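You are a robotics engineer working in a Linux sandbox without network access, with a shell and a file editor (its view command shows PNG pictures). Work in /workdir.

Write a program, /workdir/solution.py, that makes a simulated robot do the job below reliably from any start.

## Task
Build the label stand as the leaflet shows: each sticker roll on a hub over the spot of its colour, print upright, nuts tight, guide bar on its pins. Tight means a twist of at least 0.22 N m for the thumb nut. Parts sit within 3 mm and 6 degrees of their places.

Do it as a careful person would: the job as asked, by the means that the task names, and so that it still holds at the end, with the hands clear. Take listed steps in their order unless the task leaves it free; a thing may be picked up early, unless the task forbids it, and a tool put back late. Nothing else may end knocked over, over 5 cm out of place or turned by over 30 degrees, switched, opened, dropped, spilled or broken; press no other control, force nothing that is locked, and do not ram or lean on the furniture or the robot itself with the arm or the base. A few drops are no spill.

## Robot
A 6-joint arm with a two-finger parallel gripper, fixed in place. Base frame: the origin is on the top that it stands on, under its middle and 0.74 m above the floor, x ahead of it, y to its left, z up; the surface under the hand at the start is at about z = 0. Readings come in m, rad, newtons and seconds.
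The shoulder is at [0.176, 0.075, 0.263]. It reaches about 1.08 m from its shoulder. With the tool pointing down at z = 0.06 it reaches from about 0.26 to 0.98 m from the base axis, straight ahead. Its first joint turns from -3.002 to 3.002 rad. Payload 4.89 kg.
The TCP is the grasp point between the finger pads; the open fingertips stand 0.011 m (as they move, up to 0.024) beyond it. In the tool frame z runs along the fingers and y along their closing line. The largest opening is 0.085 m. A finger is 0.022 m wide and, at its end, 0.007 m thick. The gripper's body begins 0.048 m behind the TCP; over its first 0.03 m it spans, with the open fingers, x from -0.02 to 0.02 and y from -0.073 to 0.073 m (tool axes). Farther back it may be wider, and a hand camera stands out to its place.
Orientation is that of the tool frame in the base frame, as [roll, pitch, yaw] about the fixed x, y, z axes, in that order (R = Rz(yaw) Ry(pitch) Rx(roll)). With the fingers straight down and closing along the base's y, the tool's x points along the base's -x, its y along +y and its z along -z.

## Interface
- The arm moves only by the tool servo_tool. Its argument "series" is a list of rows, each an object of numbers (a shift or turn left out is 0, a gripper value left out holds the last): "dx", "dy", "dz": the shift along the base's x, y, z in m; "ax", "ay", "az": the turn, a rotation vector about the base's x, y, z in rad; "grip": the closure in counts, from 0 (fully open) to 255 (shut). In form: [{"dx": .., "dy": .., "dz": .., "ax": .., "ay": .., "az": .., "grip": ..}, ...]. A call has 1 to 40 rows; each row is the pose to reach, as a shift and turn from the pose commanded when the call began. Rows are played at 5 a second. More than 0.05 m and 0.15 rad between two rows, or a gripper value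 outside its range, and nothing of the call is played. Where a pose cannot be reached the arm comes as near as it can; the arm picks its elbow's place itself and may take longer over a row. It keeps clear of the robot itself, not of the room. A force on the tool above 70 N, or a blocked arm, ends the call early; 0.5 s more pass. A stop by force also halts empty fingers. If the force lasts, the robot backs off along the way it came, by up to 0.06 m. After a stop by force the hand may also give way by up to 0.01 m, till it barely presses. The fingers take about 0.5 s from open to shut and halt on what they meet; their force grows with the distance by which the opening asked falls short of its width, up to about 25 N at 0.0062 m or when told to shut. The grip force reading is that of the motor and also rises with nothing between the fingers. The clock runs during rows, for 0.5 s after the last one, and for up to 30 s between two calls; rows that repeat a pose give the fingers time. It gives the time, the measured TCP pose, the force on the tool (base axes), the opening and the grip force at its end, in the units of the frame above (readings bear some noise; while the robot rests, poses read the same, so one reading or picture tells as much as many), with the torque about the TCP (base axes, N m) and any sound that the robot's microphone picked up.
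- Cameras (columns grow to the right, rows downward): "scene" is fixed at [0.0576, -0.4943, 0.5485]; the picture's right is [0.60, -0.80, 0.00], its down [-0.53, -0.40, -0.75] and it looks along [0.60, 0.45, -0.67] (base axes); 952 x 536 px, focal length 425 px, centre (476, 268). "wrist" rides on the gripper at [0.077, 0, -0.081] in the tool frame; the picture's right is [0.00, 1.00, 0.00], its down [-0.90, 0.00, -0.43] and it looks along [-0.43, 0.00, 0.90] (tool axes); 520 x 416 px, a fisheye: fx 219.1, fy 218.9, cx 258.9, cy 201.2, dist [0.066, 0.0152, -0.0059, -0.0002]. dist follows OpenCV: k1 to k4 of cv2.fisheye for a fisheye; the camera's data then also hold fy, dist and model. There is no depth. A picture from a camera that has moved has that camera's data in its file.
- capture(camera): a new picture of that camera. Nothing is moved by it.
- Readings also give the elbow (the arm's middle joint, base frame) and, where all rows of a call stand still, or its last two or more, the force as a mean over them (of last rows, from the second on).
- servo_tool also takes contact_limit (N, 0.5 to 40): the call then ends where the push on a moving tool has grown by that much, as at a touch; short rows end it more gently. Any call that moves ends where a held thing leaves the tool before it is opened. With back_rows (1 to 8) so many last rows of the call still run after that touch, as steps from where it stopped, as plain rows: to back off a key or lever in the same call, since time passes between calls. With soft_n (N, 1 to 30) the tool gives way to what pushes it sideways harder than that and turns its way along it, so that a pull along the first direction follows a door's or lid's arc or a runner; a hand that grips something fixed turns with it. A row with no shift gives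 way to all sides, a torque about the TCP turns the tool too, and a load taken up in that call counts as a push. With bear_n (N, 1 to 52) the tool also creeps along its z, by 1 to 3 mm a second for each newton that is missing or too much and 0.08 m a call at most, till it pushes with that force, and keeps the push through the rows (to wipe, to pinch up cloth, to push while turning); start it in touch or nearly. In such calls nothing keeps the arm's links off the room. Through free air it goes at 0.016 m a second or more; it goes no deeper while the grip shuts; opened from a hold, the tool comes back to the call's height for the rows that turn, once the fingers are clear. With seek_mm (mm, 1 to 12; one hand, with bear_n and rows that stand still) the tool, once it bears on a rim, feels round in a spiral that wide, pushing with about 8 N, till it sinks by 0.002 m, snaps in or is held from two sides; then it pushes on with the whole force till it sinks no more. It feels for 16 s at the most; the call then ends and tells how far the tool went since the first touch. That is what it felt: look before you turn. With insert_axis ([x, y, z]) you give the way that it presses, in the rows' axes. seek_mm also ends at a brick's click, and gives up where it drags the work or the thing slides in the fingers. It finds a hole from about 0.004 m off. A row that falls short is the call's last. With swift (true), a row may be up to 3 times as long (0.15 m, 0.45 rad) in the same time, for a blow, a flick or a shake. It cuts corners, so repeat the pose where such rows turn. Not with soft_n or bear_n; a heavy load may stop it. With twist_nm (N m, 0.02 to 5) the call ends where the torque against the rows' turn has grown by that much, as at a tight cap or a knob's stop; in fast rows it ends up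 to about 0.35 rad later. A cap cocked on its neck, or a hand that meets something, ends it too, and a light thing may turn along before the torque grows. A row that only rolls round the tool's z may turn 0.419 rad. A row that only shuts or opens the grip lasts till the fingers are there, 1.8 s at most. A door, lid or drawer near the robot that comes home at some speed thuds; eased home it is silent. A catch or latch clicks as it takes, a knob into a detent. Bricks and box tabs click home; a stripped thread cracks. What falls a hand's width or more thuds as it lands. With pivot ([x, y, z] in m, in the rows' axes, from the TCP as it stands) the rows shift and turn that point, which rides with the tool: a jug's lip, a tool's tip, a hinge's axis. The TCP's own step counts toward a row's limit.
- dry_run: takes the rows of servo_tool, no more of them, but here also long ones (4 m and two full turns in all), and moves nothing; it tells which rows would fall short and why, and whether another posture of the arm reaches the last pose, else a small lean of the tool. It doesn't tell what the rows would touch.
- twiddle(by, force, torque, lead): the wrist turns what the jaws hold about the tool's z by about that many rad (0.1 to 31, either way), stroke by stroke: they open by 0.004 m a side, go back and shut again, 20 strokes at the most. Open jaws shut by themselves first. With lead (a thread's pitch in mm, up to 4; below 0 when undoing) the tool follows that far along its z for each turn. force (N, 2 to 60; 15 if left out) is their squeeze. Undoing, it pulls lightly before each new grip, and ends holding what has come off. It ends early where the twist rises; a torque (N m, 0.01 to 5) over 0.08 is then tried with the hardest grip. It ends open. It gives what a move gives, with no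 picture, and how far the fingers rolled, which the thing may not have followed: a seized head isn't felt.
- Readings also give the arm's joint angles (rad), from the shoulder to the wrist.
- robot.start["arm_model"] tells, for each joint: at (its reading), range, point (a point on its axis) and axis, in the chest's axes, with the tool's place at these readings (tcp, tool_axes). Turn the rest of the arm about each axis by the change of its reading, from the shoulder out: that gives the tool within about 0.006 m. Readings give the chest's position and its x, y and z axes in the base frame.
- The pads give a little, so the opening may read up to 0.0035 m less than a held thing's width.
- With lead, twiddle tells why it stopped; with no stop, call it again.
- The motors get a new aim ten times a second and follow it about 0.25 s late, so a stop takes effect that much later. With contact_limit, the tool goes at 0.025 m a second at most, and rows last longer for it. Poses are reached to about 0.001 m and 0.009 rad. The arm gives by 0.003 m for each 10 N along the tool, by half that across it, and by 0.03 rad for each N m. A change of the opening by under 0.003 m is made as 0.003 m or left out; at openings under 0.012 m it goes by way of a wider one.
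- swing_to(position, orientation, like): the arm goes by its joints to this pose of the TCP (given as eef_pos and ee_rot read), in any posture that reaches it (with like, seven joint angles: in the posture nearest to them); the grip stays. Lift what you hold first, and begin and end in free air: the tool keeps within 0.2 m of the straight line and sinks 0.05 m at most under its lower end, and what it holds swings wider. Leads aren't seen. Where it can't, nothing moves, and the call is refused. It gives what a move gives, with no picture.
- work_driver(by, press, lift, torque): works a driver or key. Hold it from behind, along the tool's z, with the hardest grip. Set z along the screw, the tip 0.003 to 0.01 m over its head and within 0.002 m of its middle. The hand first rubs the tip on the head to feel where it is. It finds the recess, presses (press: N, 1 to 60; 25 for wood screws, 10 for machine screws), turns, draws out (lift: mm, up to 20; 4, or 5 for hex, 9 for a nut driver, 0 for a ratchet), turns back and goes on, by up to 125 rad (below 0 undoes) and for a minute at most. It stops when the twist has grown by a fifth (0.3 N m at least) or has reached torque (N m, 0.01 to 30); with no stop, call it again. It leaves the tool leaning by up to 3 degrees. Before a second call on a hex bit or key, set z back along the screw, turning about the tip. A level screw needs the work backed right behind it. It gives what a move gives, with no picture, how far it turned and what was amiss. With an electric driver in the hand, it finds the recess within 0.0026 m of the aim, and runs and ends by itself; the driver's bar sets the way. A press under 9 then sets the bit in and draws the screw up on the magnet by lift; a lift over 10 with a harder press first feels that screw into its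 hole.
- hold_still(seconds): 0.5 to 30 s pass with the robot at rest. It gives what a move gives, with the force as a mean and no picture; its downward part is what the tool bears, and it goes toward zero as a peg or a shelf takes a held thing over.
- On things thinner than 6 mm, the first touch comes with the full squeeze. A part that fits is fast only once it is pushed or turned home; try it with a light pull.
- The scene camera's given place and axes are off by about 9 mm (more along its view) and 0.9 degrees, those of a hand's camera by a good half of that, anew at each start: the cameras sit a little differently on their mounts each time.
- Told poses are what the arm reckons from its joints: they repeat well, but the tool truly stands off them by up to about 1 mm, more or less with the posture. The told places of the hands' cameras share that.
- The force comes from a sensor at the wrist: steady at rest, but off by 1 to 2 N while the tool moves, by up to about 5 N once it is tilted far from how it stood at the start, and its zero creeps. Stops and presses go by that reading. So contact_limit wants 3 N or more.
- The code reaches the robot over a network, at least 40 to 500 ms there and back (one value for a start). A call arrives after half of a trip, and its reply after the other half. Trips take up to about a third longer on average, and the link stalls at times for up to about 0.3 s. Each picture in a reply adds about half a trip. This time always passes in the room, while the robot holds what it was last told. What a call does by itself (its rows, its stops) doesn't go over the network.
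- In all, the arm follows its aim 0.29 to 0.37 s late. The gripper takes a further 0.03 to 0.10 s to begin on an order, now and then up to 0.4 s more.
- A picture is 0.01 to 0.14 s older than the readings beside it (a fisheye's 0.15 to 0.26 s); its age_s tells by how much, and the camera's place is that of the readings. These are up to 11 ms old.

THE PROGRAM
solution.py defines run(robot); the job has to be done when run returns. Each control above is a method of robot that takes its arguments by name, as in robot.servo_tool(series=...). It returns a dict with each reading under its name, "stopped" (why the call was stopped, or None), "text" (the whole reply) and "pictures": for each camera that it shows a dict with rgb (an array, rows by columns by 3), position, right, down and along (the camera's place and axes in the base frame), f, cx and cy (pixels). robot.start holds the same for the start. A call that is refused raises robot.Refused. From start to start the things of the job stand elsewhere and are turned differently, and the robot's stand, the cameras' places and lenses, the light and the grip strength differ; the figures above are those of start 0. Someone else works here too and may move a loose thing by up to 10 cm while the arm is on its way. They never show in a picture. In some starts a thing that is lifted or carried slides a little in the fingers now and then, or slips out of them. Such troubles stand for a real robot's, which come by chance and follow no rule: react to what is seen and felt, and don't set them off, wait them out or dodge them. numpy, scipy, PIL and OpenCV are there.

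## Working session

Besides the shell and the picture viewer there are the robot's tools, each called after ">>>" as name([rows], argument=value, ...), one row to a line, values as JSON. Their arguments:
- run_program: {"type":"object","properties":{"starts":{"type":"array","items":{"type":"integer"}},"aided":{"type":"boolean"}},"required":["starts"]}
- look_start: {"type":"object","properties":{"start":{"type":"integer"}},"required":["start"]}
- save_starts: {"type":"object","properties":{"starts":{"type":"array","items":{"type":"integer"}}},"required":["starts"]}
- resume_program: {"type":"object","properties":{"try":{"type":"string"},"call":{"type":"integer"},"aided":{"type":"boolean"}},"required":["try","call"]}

Start 0 reads:
clock: 0.0
eef_pos: [0.49, -0.42, 0.2999]
ee_rot: [3.141, 0.0, -3.141]
ft_force: [0.0, 0.0, 0.0]
torque: [0.0, 0.0, 0.0]
opening: 0.0853
grasp_force: 0.1
joint angles: [-0.998, 0.276, 0.0, 1.632, 1.909, 1.571, -0.998]
elbow: [0.1289, -0.094, 0.672]
chest position: [0.0001, 0.0002, 0.2629]
chest axes: [[1.0, 0.0, 0.0], [0.0, 1.0, 0.0], [0.0, 0.0, 1.0]]
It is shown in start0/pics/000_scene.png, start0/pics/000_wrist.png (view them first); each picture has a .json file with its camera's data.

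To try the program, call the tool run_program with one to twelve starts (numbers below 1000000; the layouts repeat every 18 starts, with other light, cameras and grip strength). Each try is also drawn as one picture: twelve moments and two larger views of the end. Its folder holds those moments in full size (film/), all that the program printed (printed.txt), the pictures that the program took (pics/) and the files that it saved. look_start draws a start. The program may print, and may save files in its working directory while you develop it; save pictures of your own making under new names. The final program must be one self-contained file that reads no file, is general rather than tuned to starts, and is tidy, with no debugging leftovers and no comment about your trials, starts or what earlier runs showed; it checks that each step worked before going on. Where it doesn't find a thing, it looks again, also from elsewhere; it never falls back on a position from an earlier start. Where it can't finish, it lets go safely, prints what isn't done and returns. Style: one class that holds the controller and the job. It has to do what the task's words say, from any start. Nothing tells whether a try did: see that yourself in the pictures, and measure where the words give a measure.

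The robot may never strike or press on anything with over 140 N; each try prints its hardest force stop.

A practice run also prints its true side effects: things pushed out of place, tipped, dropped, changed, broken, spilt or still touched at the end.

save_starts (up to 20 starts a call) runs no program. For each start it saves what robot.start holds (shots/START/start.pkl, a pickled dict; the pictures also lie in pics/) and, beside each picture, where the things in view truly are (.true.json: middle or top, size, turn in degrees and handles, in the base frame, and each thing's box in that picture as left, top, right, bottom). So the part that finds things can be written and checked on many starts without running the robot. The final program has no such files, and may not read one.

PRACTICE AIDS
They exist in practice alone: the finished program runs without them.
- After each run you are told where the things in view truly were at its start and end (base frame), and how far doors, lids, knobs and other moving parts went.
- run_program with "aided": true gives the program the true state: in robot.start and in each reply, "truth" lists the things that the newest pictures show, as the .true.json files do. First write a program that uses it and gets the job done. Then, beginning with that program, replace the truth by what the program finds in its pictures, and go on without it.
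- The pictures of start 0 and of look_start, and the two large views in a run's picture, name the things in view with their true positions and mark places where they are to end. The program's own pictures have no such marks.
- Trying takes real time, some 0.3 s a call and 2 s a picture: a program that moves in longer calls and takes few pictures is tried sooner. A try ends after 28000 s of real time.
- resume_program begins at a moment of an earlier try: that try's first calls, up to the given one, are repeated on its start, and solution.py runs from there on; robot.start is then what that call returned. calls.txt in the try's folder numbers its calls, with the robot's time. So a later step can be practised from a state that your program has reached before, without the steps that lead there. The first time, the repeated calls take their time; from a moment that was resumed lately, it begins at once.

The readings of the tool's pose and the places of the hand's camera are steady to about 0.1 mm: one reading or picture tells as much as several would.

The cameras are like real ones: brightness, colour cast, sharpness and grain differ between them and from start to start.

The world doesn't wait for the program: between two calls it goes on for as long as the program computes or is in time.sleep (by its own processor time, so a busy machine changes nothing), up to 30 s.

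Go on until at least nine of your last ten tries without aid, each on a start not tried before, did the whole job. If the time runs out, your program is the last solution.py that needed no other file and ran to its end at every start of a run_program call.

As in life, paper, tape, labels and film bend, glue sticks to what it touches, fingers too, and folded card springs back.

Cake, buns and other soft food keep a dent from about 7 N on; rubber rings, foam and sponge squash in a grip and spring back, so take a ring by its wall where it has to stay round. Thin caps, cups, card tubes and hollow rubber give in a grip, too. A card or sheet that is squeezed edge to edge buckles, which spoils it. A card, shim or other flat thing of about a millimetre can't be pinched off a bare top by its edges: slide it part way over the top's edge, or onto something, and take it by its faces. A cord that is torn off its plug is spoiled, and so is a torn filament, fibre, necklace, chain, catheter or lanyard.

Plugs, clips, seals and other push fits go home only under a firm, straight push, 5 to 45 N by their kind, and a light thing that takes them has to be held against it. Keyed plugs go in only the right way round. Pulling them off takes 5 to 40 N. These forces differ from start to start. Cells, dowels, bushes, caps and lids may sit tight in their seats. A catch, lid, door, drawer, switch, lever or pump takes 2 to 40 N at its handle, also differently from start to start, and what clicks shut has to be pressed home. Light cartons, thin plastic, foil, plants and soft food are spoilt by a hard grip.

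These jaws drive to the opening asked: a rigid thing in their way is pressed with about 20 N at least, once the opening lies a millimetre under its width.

```bash
cd /workdir; ls -laR . | head -50; cat start0/pics/*.json; nproc; python3 -c "import cv2, scipy, numpy; print(cv2.__version__, scipy.__version__, numpy.__version__)"
```

```text
.:
total 16
drwxr-xr-x  4 agent agent 4096 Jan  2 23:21 .
drwxr-xr-x 22 root  root  4096 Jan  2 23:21 ..
drwxr-xr-x  2 agent agent 4096 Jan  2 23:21 pics
drwxr-xr-x  3 agent agent 4096 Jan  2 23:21 start0

./pics:
total 8
drwxr-xr-x 2 agent agent 4096 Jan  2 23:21 .
drwxr-xr-x 4 agent agent 4096 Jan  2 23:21 ..

./start0:
total 12
drwxr-xr-x 3 agent agent 4096 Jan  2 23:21 .
drwxr-xr-x 4 agent agent 4096 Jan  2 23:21 ..
drwxr-xr-x 2 agent agent 4096 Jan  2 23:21 pics

./start0/pics:
total 1016
drwxr-xr-x 2 agent agent   4096 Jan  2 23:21 .
drwxr-xr-x 3 agent agent   4096 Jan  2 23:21 ..
-rw-r--r-- 1 agent agent    195 Jan  1  1970 000_scene.json
-rw-r--r-- 1 agent agent 691027 Jan  1  1970 000_scene.png
-rw-r--r-- 1 agent agent    274 Jan  1  1970 000_wrist.json
-rw-r--r-- 1 agent agent 330733 Jan  1  1970 000_wrist.png
{"position": [0.0576, -0.4943, 0.5485], "right": [0.5979, -0.8016, 0.0], "down": [-0.5338, -0.3982, -0.746], "along": [0.598, 0.446, -0.666], "f": 424.9, "cx": 476.0, "cy": 268.0, "age_s": 0.116}{"position": [0.4135, -0.4193, 0.3811], "right": [0.0002, 1.0, -0.0002], "down": [0.9026, -0.0001, 0.4305], "along": [0.4305, -0.0004, -0.9026], "f": 219.1, "cx": 258.9, "cy": 201.2, "fy": 218.9, "dist": [0.066, 0.0152, -0.0059, -0.0002], "model": "fisheye", "age_s": 0.174}2
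4.12.0 1.16.1 2.3.5
```

View /workdir/start0/pics/000_scene.png

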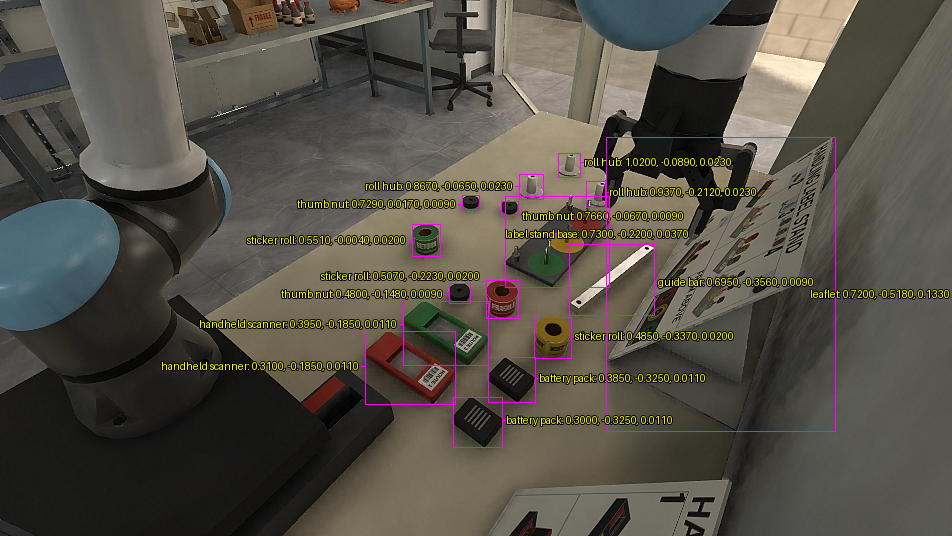

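View /workdir/start0/pics/000_wrist.png

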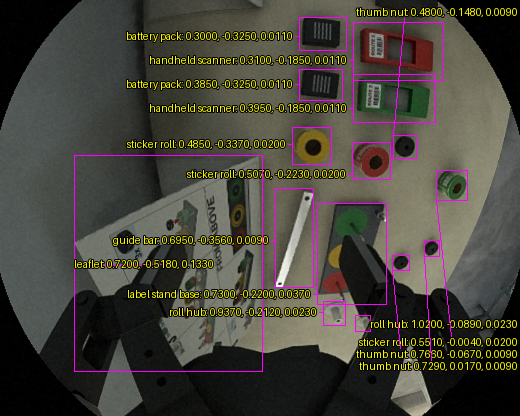

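>>> save_starts(starts=[0,1,2,3,4,5,6,7,8,9,10,11,12,13,14,15,16,17])

```text
shots/0: start.pkl, pics/000_scene.true.json, pics/000_wrist.true.json
shots/1: start.pkl, pics/000_scene.true.json, pics/000_wrist.true.json
shots/2: start.pkl, pics/000_scene.true.json, pics/000_wrist.true.json
shots/3: start.pkl, pics/000_scene.true.json, pics/000_wrist.true.json
shots/4: start.pkl, pics/000_scene.true.json, pics/000_wrist.true.json
shots/5: start.pkl, pics/000_scene.true.json, pics/000_wrist.true.json
shots/6: start.pkl, pics/000_scene.true.json, pics/000_wrist.true.json
shots/7: start.pkl, pics/000_scene.true.json, pics/000_wrist.true.json
shots/8: start.pkl, pics/000_scene.true.json, pics/000_wrist.true.json
shots/9: start.pkl, pics/000_scene.true.json, pics/000_wrist.true.json
shots/10: start.pkl, pics/000_scene.true.json, pics/000_wrist.true.json
shots/11: start.pkl, pics/000_scene.true.json, pics/000_wrist.true.json
shots/12: start.pkl, pics/000_scene.true.json, pics/000_wrist.true.json
shots/13: start.pkl, pics/000_scene.true.json, pics/000_wrist.true.json
shots/14: start.pkl, pics/000_scene.true.json, pics/000_wrist.true.json
shots/15: start.pkl, pics/000_scene.true.json, pics/000_wrist.true.json
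shots/16: start.pkl, pics/000_scene.true.json, pics/000_wrist.true.json
shots/17: start.pkl, pics/000_scene.true.json, pics/000_wrist.true.json
```

```bash
cd /workdir; ls -la shots/0 shots/0/pics; cat shots/0/pics/000_scene.true.json; echo; python3 -c "
import pickle
d=pickle.load(open('shots/0/start.pkl','rb'))
for k,v in d.items():
    if k!='pictures': print(k,v)
for k,v in d['pictures'].items():
    print(k,{a:(b if a!='rgb' else b.shape) for a,b in v.items()})
"
```

```text
shots/0:
total 2144
drwxr-xr-x  3 agent agent    4096 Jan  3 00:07 .
drwxr-xr-x 20 agent agent    4096 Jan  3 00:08 ..
drwxr-xr-x  2 agent agent    4096 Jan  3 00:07 pics
-rw-r--r--  1 agent agent 2182547 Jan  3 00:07 start.pkl

shots/0/pics:
total 1020
drwxr-xr-x 2 agent agent   4096 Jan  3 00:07 .
drwxr-xr-x 3 agent agent   4096 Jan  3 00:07 ..
-rw-r--r-- 1 agent agent    195 Jan  1  1970 000_scene.json
-rw-r--r-- 1 agent agent 688499 Jan  1  1970 000_scene.png
-rw-r--r-- 1 agent agent   2756 Jan  1  1970 000_scene.true.json
-rw-r--r-- 1 agent agent    274 Jan  1  1970 000_wrist.json
-rw-r--r-- 1 agent agent 325180 Jan  1  1970 000_wrist.png
-rw-r--r-- 1 agent agent   2720 Jan  1  1970 000_wrist.true.json
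{"time_s": 0.0, "things": [{"name": "roll hub", "centre": [1.02, -0.089, 0.023], "size": [0.058, 0.058, 0.046], "yaw": 78.0, "tilt": 0, "foot_top_z": [0.0, 0.046], "box": [558, 153, 580, 177]}, {"name": "sticker roll", "centre": [0.507, -0.223, 0.02], "size": [0.054, 0.054, 0.04], "yaw": 74.0, "tilt": 0, "foot_top_z": [0.0, 0.04], "box": [486, 280, 518, 318]}, {"name": "roll hub", "centre": [0.867, -0.065, 0.023], "size": [0.058, 0.058, 0.046], "yaw": -44.0, "tilt": 0, "foot_top_z": [0.0, 0.046], "box": [519, 174, 543, 199]}, {"name": "sticker roll", "centre": [0.485, -0.337, 0.02], "size": [0.054, 0.054, 0.04], "yaw": 102.0, "tilt": 0, "foot_top_z": [0.0, 0.04], "box": [534, 317, 571, 358]}, {"name": "roll hub", "centre": [0.937, -0.212, 0.023], "size": [0.058, 0.058, 0.046], "yaw": 53.0, "tilt": 0, "foot_top_z": [0.0, 0.046], "box": [586, 181, 605, 207]}, {"name": "sticker roll", "centre": [0.551, -0.004, 0.02], "size": [0.054, 0.054, 0.04], "yaw": -45.0, "tilt": 0, "foot_top_z": [0.0, 0.04], "box": [412, 224, 440, 256]}, {"name": "guide bar", "centre": [0.695, -0.356, 0.009], "size": [0.248, 0.018, 0.018], "yaw": -11.0, "tilt": 0, "foot_top_z": [0.0, 0.018], "box": [569, 244, 654, 315]}, {"name": "thumb nut", "centre": [0.766, -0.067, 0.009], "size": [0.038, 0.038, 0.018], "yaw": -15.0, "tilt": 0, "foot_top_z": [0.0, 0.018], "box": [501, 201, 518, 215]}, {"name": "thumb nut", "centre": [0.48, -0.148, 0.009], "size": [0.038, 0.038, 0.018], "yaw": 74.0, "tilt": 0, "foot_top_z": [0.0, 0.018], "box": [449, 283, 470, 303]}, {"name": "thumb nut", "centre": [0.729, 0.017, 0.009], "size": [0.038, 0.038, 0.018], "yaw": 44.0, "tilt": 0, "foot_top_z": [0.0, 0.018], "box": [462, 195, 479, 209]}, {"name": "battery pack", "centre": [0.385, -0.325, 0.011], "size": [0.041, 0.057, 0.021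], "yaw": 176.0, "tilt": 0, "foot_top_z": [0.0, 0.021], "box": [488, 357, 535, 402]}, {"name": "leaflet", "centre": [0.72, -0.518, 0.133], "size": [0.42, 0.193, 0.265], "yaw": -179.0, "tilt": 0, "foot_top_z": [0.0, 0.265], "box": [606, 137, 835, 431]}, {"name": "battery pack", "centre": [0.3, -0.325, 0.011], "size": [0.041, 0.057, 0.021], "yaw": 179.0, "tilt": 0, "foot_top_z": [0.0, 0.021], "box": [453, 397, 502, 447]}, {"name": "handheld scanner", "centre": [0.395, -0.185, 0.011], "size": [0.056, 0.14, 0.022], "yaw": -179.0, "tilt": 0, "foot_top_z": [0.0, 0.022], "box": [403, 301, 488, 365]}, {"name": "handheld scanner", "centre": [0.31, -0.185, 0.011], "size": [0.056, 0.14, 0.022], "yaw": -178.0, "tilt": 0, "foot_top_z": [0.0, 0.022], "box": [365, 331, 455, 404]}, {"name": "label stand base", "centre": [0.73, -0.22, 0.037], "size": [0.256, 0.108, 0.073], "yaw": -180.0, "tilt": 0, "foot_top_z": [0.0, 0.073], "box": [505, 196, 609, 287]}]}
stopped None
text clock: 0.0
eef_pos: [0.49, -0.42, 0.2999]
ee_rot: [3.141, 0.0, -3.141]
ft_force: [0.0, 0.0, 0.0]
torque: [0.0, 0.0, 0.0]
opening: 0.0853
grasp_force: 0.1
joint angles: [-0.998, 0.276, 0.0, 1.632, 1.909, 1.571, -0.998]
elbow: [0.1289, -0.094, 0.672]
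chest position: [0.0001, 0.0002, 0.2629]
chest axes: [[1.0, 0.0, 0.0], [0.0, 1.0, 0.0], [0.0, 0.0, 1.0]]
clock 0.0
eef_pos [0.49, -0.42, 0.2999]
ee_rot [3.141, 0.0, -3.141]
ft_force [0.0, 0.0, 0.0]
torque [0.0, 0.0, 0.0]
opening 0.0853
grasp_force 0.1
joint angles [-0.998, 0.276, 0.0, 1.632, 1.909, 1.571, -0.998]
elbow [0.1289, -0.094, 0.672]
chest position [0.0001, 0.0002, 0.2629]
chest axes [[1.0, 0.0, 0.0], [0.0, 1.0, 0.0], [0.0, 0.0, 1.0]]
arm_model {'at': [-0.99868, 0.27646, 0.0, 1.63206, 1.90904, 1.57062, -0.99885], 'range': [[-2.96706, 2.96706], [-1.65806, 1.95477], [0.0, 0.0], [0.03491, 2.86234], [-1.15192, 4.76475], [-2.96706, 2.96706], [-3.05433, 3.05433]], 'point': [[0.06, 0.0, 0.0], [0.176, 0.0747, 0.0], [0.176, 0.0747, 0.0], [0.1287, -0.0938, 0.4089], [0.329, -0.4047, 0.279], [0.4357, -0.3359, 0.279], [0.4899, -0.4201, 0.1791]], 'axis': [[0.0, 0.0, 1.0], [0.8407, 0.5415, 0.0], [0.0, 0.0, 0.0], [0.8407, 0.5415, 0.0], [-0.8407, -0.5415, 0.0], [-0.5415, 0.8407, -0.0005], [0.0004, -0.0003, -1.0]], 'slides': [False, False, False, False, False, False, False], 'tcp': [0.49, -0.4201, 0.037], 'tool_axes': [[-1.0, -0.0003, -0.0004], [-0.0003, 1.0, -0.0003], [0.0004, -0.0003, -1.0]]}
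scene {'position': array([ 0.0576, -0.4943,  0.5485]), 'right': array([ 0.5979, -0.8016,  0.    ]), 'down': array([-0.5338, -0.3982, -0.746 ]), 'along': array([ 0.598,  0.446, -0.666]), 'f': 424.9, 'cx': 476.0, 'cy': 268.0, 'age_s': 0.116, 'rgb': (536, 952, 3)}
wrist {'position': array([ 0.4135, -0.4193,  0.3811]), 'right': array([ 2.e-04,  1.e+00, -2.e-04]), 'down': array([ 9.026e-01, -1.000e-04,  4.305e-01]), 'along': array([ 4.305e-01, -4.000e-04, -9.026e-01]), 'f': 219.1, 'cx': 258.9, 'cy': 201.2, 'fy': 218.9, 'dist': array([ 0.066 ,  0.0152, -0.0059, -0.0002]), 'model': 'fisheye', 'age_s': 0.174, 'rgb': (416, 520, 3)}
```

View /workdir/shots/0/pics/000_scene.png

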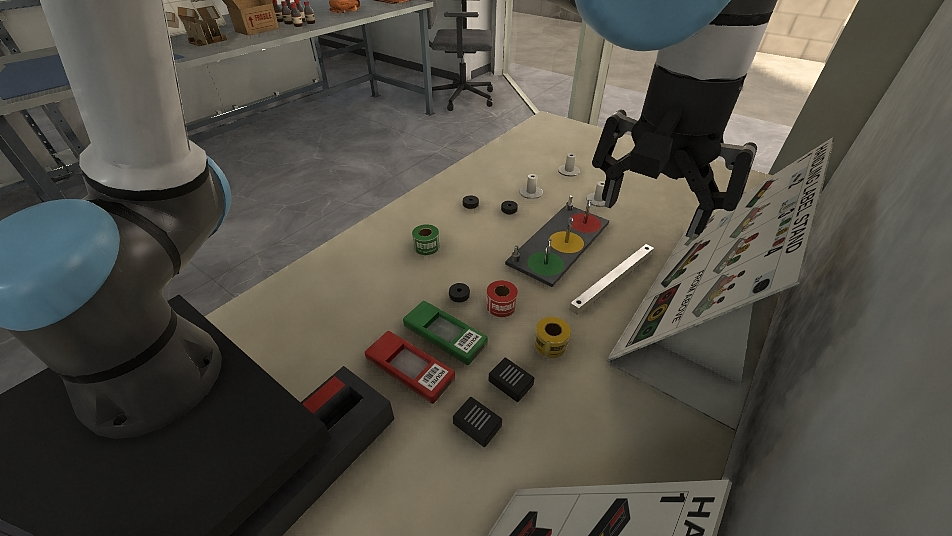

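```bash
cd /workdir; mkdir -p view; cat > mont.py <<'E'
import cv2,sys,numpy as np
def mont(files,out,cols=2,scale=1.0,crop=None):
    ims=[]
    for f in files:
        im=cv2.imread(f) if isinstance(f,str) else f
        if crop: im=im[crop[1]:crop[3],crop[0]:crop[2]]
        if scale!=1: im=cv2.resize(im,None,fx=scale,fy=scale,interpolation=cv2.INTER_CUBIC if scale>1 else cv2.INTER_AREA)
        ims.append(im)
    h=max(i.shape[0] for i in ims);w=max(i.shape[1] for i in ims)
    rows=(len(ims)+cols-1)//cols
    M=np.zeros((rows*h,cols*w,3),np.uint8)
    for k,i in enumerate(ims):
        M[k//cols*h:k//cols*h+i.shape[0],k%cols*w:k%cols*w+i.shape[1]]=i
    cv2.imwrite(out,M)
if __name__=='__main__':
    mont(sys.argv[4:],sys.argv[1],int(sys.argv[2]),float(sys.argv[3]))
E
python3 mont.py view/a.png 2 1 shots/{1,2,3,4,5,6}/pics/000_scene.png
python3 mont.py view/b.png 2 1 shots/{7,8,9,10,11,12}/pics/000_scene.png
python3 mont.py view/c.png 2 1 shots/{13,14,15,16,17}/pics/000_scene.png
python3 - <<'E'
import json,pickle
for s in range(18):
    d=pickle.load(open(f'shots/{s}/start.pkl','rb'))
    print('==',s,d['eef_pos'],d['ee_rot'],d['chest position'],d['pictures']['scene']['position'],d['pictures']['scene']['along'],d['pictures']['scene']['f'],d['pictures']['wrist']['f'])
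    T={}
    for c in('scene','wrist'):
        for t in json.load(open(f'shots/{s}/pics/000_{c}.true.json'))['things']:
            T[(t['name'],tuple(t['centre']))]=t
    for k in sorted(T):
        t=T[k]
        if s<3 or t['name'] in ('label stand base','guide bar','leaflet') or t['tilt']!=0:
            print('  ',t['name'],t['centre'],t['size'],t['yaw'],t['tilt'])
    from collections import Counter
    print(dict(Counter(k[0] for k in T)))
E
```

```text
== 0 [0.49, -0.42, 0.2999] [3.141, 0.0, -3.141] [0.0001, 0.0002, 0.2629] [ 0.0576 -0.4943  0.5485] [ 0.598  0.446 -0.666] 424.9 219.1
   battery pack [0.3, -0.325, 0.011] [0.041, 0.057, 0.021] 179.0 0
   battery pack [0.385, -0.325, 0.011] [0.041, 0.057, 0.021] 176.0 0
   guide bar [0.695, -0.356, 0.009] [0.248, 0.018, 0.018] -11.0 0
   handheld scanner [0.31, -0.185, 0.011] [0.056, 0.14, 0.022] -178.0 0
   handheld scanner [0.395, -0.185, 0.011] [0.056, 0.14, 0.022] -179.0 0
   label stand base [0.73, -0.22, 0.037] [0.256, 0.108, 0.073] -180.0 0
   leaflet [0.72, -0.518, 0.133] [0.42, 0.193, 0.265] -179.0 0
   roll hub [0.867, -0.065, 0.023] [0.058, 0.058, 0.046] -44.0 0
   roll hub [0.937, -0.212, 0.023] [0.058, 0.058, 0.046] 53.0 0
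   roll hub [1.02, -0.089, 0.023] [0.058, 0.058, 0.046] 78.0 0
   sticker roll [0.485, -0.337, 0.02] [0.054, 0.054, 0.04] 102.0 0
   sticker roll [0.507, -0.223, 0.02] [0.054, 0.054, 0.04] 74.0 0
   sticker roll [0.551, -0.004, 0.02] [0.054, 0.054, 0.04] -45.0 0
   thumb nut [0.48, -0.148, 0.009] [0.038, 0.038, 0.018] 74.0 0
   thumb nut [0.729, 0.017, 0.009] [0.038, 0.038, 0.018] 44.0 0
   thumb nut [0.766, -0.067, 0.009] [0.038, 0.038, 0.018] -15.0 0
{'roll hub': 3, 'sticker roll': 3, 'guide bar': 1, 'thumb nut': 3, 'battery pack': 2, 'leaflet': 1, 'handheld scanner': 2, 'label stand base': 1}
== 1 [0.4203, 0.1167, 0.3266] [-3.141, -0.003, -3.14] [-0.0, -0.0, 0.2629] [ 0.0597 -0.4957  0.5499] [ 0.7617  0.3377 -0.5529] 372.0 219.1
   guide bar [0.63, -0.321, 0.009] [0.248, 0.018, 0.018] 1.0 0
   roll hub [0.67, -0.087, 0.023] [0.058, 0.058, 0.046] -170.0 0
   roll hub [0.872, -0.308, 0.023] [0.058, 0.058, 0.046] 147.0 0
   roll hub [0.975, -0.231, 0.023] [0.058, 0.058, 0.046] -9.0 0
   sticker roll [0.381, -0.226, 0.02] [0.054, 0.054, 0.04] 162.0 0
   sticker roll [0.397, -0.312, 0.02] [0.054, 0.054, 0.04] -2.0 0
   sticker roll [0.585, -0.059, 0.02] [0.054, 0.054, 0.04] 19.0 0
   thumb nut [0.501, -0.001, 0.009] [0.038, 0.038, 0.018] 105.0 0
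   thumb nut [0.832, -0.123, 0.009] [0.038, 0.038, 0.018] -17.0 0
   thumb nut [0.869, -0.196, 0.009] [0.038, 0.038, 0.018] 73.0 0
{'roll hub': 3, 'sticker roll': 3, 'guide bar': 1, 'thumb nut': 3}
== 2 [0.2958, -0.5721, 0.3211] [-3.14, 0.0, 3.141] [0.0001, 0.0001, 0.263] [ 0.4043 -0.4935  0.7069] [ 0.3402  0.507  -0.792 ] 287.4 219.1
   battery pack [0.2, -0.375, 0.011] [0.041, 0.057, 0.021] 179.0 0
   battery pack [0.285, -0.375, 0.011] [0.041, 0.057, 0.021] 176.0 0
   guide bar [0.734, -0.363, 0.009] [0.248, 0.018, 0.018] -2.0 0
   leaflet [-0.05, -0.564, 0.133] [0.42, 0.193, 0.265] -180.0 0
   leaflet [0.602, -0.537, 0.133] [0.42, 0.193, 0.265] 171.0 0
   roll hub [0.83, -0.185, 0.023] [0.058, 0.058, 0.046] 157.0 0
   roll hub [0.92, -0.42, 0.023] [0.058, 0.058, 0.046] -21.0 0
   roll hub [0.961, -0.183, 0.023] [0.058, 0.058, 0.046] -17.0 0
   sticker roll [0.432, -0.29, 0.02] [0.054, 0.054, 0.04] 88.0 0
   sticker roll [0.505, -0.136, 0.02] [0.054, 0.054, 0.04] -7.0 0
   sticker roll [0.633, -0.163, 0.02] [0.054, 0.054, 0.04] 178.0 0
   thumb nut [0.518, -0.01, 0.009] [0.038, 0.038, 0.018] 58.0 0
   thumb nut [0.662, -0.038, 0.009] [0.038, 0.038, 0.018] -32.0 0
   thumb nut [0.748, -0.177, 0.009] [0.038, 0.038, 0.018] -105.0 0
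{'roll hub': 3, 'sticker roll': 3, 'guide bar': 1, 'thumb nut': 3, 'battery pack': 2, 'leaflet': 2}
== 3 [0.4919, -0.1729, 0.3028] [-3.142, 0.001, -3.139] [0.0, -0.0001, 0.2629] [0.2246 0.4934 0.7071] [ 0.3612 -0.5169 -0.7761] 396.2 219.1
   guide bar [0.675, -0.395, 0.009] [0.248, 0.018, 0.018] -18.0 0
   label stand base [0.63, -0.27, 0.037] [0.256, 0.108, 0.073] -180.0 0
   leaflet [0.583, -0.559, 0.133] [0.42, 0.193, 0.265] -180.0 0
{'roll hub': 3, 'sticker roll': 3, 'guide bar': 1, 'thumb nut': 3, 'label stand base': 1, 'handheld scanner': 2, 'battery pack': 1, 'leaflet': 1}
== 4 [0.6454, -0.0199, 0.2831] [3.141, 0.0, -3.14] [-0.0001, 0.0001, 0.263] [ 0.2229 -0.4914  0.5475] [ 0.2198  0.6768 -0.7026] 347.1 219.1
   guide bar [0.68, -0.376, 0.009] [0.248, 0.018, 0.018] 170.0 0
   label stand base [0.68, -0.27, 0.037] [0.256, 0.108, 0.073] -180.0 0
{'roll hub': 3, 'sticker roll': 3, 'guide bar': 1, 'thumb nut': 3, 'label stand base': 1}
== 5 [0.5477, -0.0629, 0.3245] [3.141, 0.0, 3.141] [-0.0, -0.0, 0.2631] [ 0.229  -0.4985  0.548 ] [ 0.7032  0.1169 -0.7013] 342.3 219.1
   guide bar [0.571, -0.393, 0.009] [0.248, 0.018, 0.018] 178.0 0
   label stand base [0.58, -0.27, 0.037] [0.256, 0.108, 0.073] -180.0 0
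{'roll hub': 3, 'sticker roll': 3, 'guide bar': 1, 'thumb nut': 3, 'label stand base': 1}
== 6 [0.2098, -0.5414, 0.317] [3.141, 0.0, -3.141] [0.0001, 0.0001, 0.263] [ 0.3976 -0.496   0.7046] [-0.1947  0.3087 -0.931 ] 394.8 219.1
   guide bar [0.55, -0.381, 0.009] [0.248, 0.018, 0.018] 173.0 0
   leaflet [-0.15, -0.564, 0.133] [0.42, 0.193, 0.265] -180.0 0
   leaflet [0.532, -0.536, 0.133] [0.42, 0.193, 0.265] 175.0 0
{'roll hub': 3, 'sticker roll': 3, 'guide bar': 1, 'thumb nut': 3, 'battery pack': 2, 'leaflet': 2, 'handheld scanner': 2}
== 7 [0.4781, 0.0319, 0.3134] [3.141, 0.001, -3.14] [-0.0001, -0.0, 0.2631] [ 0.0519 -0.4887  0.5513] [ 0.1491  0.8797 -0.4515] 287.4 219.1
   guide bar [0.548, -0.351, 0.009] [0.248, 0.018, 0.018] 161.0 0
   label stand base [0.53, -0.22, 0.037] [0.256, 0.108, 0.073] -180.0 0
{'roll hub': 3, 'sticker roll': 3, 'guide bar': 1, 'thumb nut': 3, 'label stand base': 1}
== 8 [0.1532, 0.5069, 0.2952] [-3.141, 0.0, 3.141] [0.0001, -0.0, 0.2629] [ 0.3939 -0.4919  0.5493] [-0.48    0.6364 -0.6039] 369.1 219.1
   guide bar [0.352, 0.495, 0.009] [0.248, 0.018, 0.018] -90.0 0
   label stand base [0.27, 0.58, 0.037] [0.256, 0.108, 0.073] -90.0 0
{'roll hub': 3, 'sticker roll': 3, 'guide bar': 1, 'thumb nut': 3, 'label stand base': 1, 'handheld scanner': 1}
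== 9 [0.5617, 0.1385, 0.2396] [3.141, -0.002, 3.14] [-0.0002, 0.0001, 0.263] [ 0.0538 -0.4926  0.7073] [ 0.2944  0.5765 -0.7622] 435.2 219.1
   guide bar [0.349, -0.411, 0.009] [0.248, 0.018, 0.018] 179.0 0
{'roll hub': 3, 'sticker roll': 3, 'guide bar': 1, 'thumb nut': 3}
== 10 [0.4265, -0.2481, 0.3483] [3.14, 0.0, -3.142] [-0.0001, 0.0001, 0.2629] [0.4059 0.6421 0.7089] [ 0.4662 -0.6196 -0.6315] 401.0 219.1
   guide bar [0.834, -0.289, 0.009] [0.248, 0.018, 0.018] 91.0 0
   label stand base [0.58, -0.22, 0.037] [0.256, 0.108, 0.073] -180.0 0
   leaflet [0.58, -0.514, 0.133] [0.42, 0.193, 0.265] -180.0 0
{'roll hub': 3, 'sticker roll': 3, 'guide bar': 1, 'thumb nut': 3, 'label stand base': 1, 'handheld scanner': 2, 'battery pack': 2, 'leaflet': 1}
== 11 [0.1023, -0.4903, 0.3022] [3.14, 0.0, 3.14] [-0.0002, -0.0, 0.2631] [ 0.3936 -0.649   0.6978] [-0.3228  0.041  -0.9456] 377.1 219.1
   guide bar [0.228, -0.745, 0.009] [0.248, 0.018, 0.018] -36.0 0
   label stand base [0.29, -0.601, 0.037] [0.256, 0.108, 0.073] 135.0 0
   leaflet [0.068, -0.8, 0.133] [0.42, 0.193, 0.265] 134.0 0
{'roll hub': 3, 'sticker roll': 3, 'guide bar': 1, 'thumb nut': 3, 'battery pack': 2, 'handheld scanner': 2, 'label stand base': 1, 'leaflet': 1}
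== 12 [0.46, -0.0524, 0.2607] [3.141, 0.0, -3.141] [-0.0, 0.0002, 0.263] [ 0.4059 -0.4981  0.7058] [ 0.4595  0.1497 -0.8755] 379.1 219.1
   guide bar [0.82, -0.395, 0.009] [0.248, 0.018, 0.018] 176.0 0
{'roll hub': 3, 'sticker roll': 3, 'guide bar': 1, 'thumb nut': 3, 'handheld scanner': 2, 'battery pack': 2}
== 13 [0.5222, -0.1295, 0.3222] [3.141, 0.0, 3.142] [0.0001, -0.0, 0.263] [ 0.4074 -0.4965  0.5472] [ 0.5779  0.2743 -0.7686] 326.9 219.1
   guide bar [0.644, -0.381, 0.009] [0.248, 0.018, 0.018] -10.0 0
   label stand base [0.68, -0.27, 0.037] [0.256, 0.108, 0.073] -180.0 0
{'roll hub': 3, 'sticker roll': 3, 'guide bar': 1, 'thumb nut': 3, 'handheld scanner': 2, 'label stand base': 1, 'battery pack': 1}
== 14 [0.5852, 0.0492, 0.3052] [3.141, 0.0, 3.141] [-0.0, -0.0001, 0.2629] [ 0.0512 -0.4914  0.7077] [ 0.0938  0.6771 -0.7299] 339.8 219.1
   guide bar [0.539, -0.344, 0.009] [0.248, 0.018, 0.018] 21.0 0
   label stand base [0.53, -0.22, 0.037] [0.256, 0.108, 0.073] -180.0 0
{'roll hub': 3, 'sticker roll': 3, 'guide bar': 1, 'thumb nut': 3, 'label stand base': 1}
== 15 [0.5269, -0.135, 0.3014] [-3.141, 0.0, -3.14] [-0.0001, 0.0001, 0.2629] [ 0.0542 -0.4917  0.7083] [ 0.3359  0.6469 -0.6846] 413.2 219.1
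   guide bar [0.672, -0.399, 0.009] [0.248, 0.018, 0.018] 166.0 0
   label stand base [0.68, -0.27, 0.037] [0.256, 0.108, 0.073] -180.0 0
{'roll hub': 3, 'sticker roll': 3, 'guide bar': 1, 'thumb nut': 3, 'label stand base': 1, 'handheld scanner': 2, 'battery pack': 1}
== 16 [0.368, -0.4094, 0.2406] [-3.141, 0.0, -3.141] [-0.0001, -0.0001, 0.263] [0.3991 0.488  0.552 ] [-0.068  -0.9317 -0.3568] 403.0 219.1
   guide bar [0.651, -0.307, 0.009] [0.248, 0.018, 0.018] 178.0 0
   label stand base [0.63, -0.22, 0.037] [0.256, 0.108, 0.073] -180.0 0
   leaflet [0.65, -0.519, 0.133] [0.42, 0.193, 0.265] -179.0 0
{'roll hub': 3, 'sticker roll': 3, 'guide bar': 1, 'thumb nut': 3, 'battery pack': 2, 'handheld scanner': 2, 'leaflet': 1, 'label stand base': 1}
== 17 [0.267, -0.4428, 0.3403] [-3.142, 0.0, -3.141] [-0.0001, 0.0001, 0.263] [0.4037 0.6391 0.5515] [ 0.2923 -0.8516 -0.4351] 395.2 219.1
   guide bar [0.561, -0.372, 0.009] [0.248, 0.018, 0.018] 179.0 0
   leaflet [-0.05, -0.514, 0.133] [0.42, 0.193, 0.265] -180.0 0
{'roll hub': 3, 'sticker roll': 3, 'guide bar': 1, 'thumb nut': 3, 'battery pack': 2, 'leaflet': 1, 'handheld scanner': 2}
```

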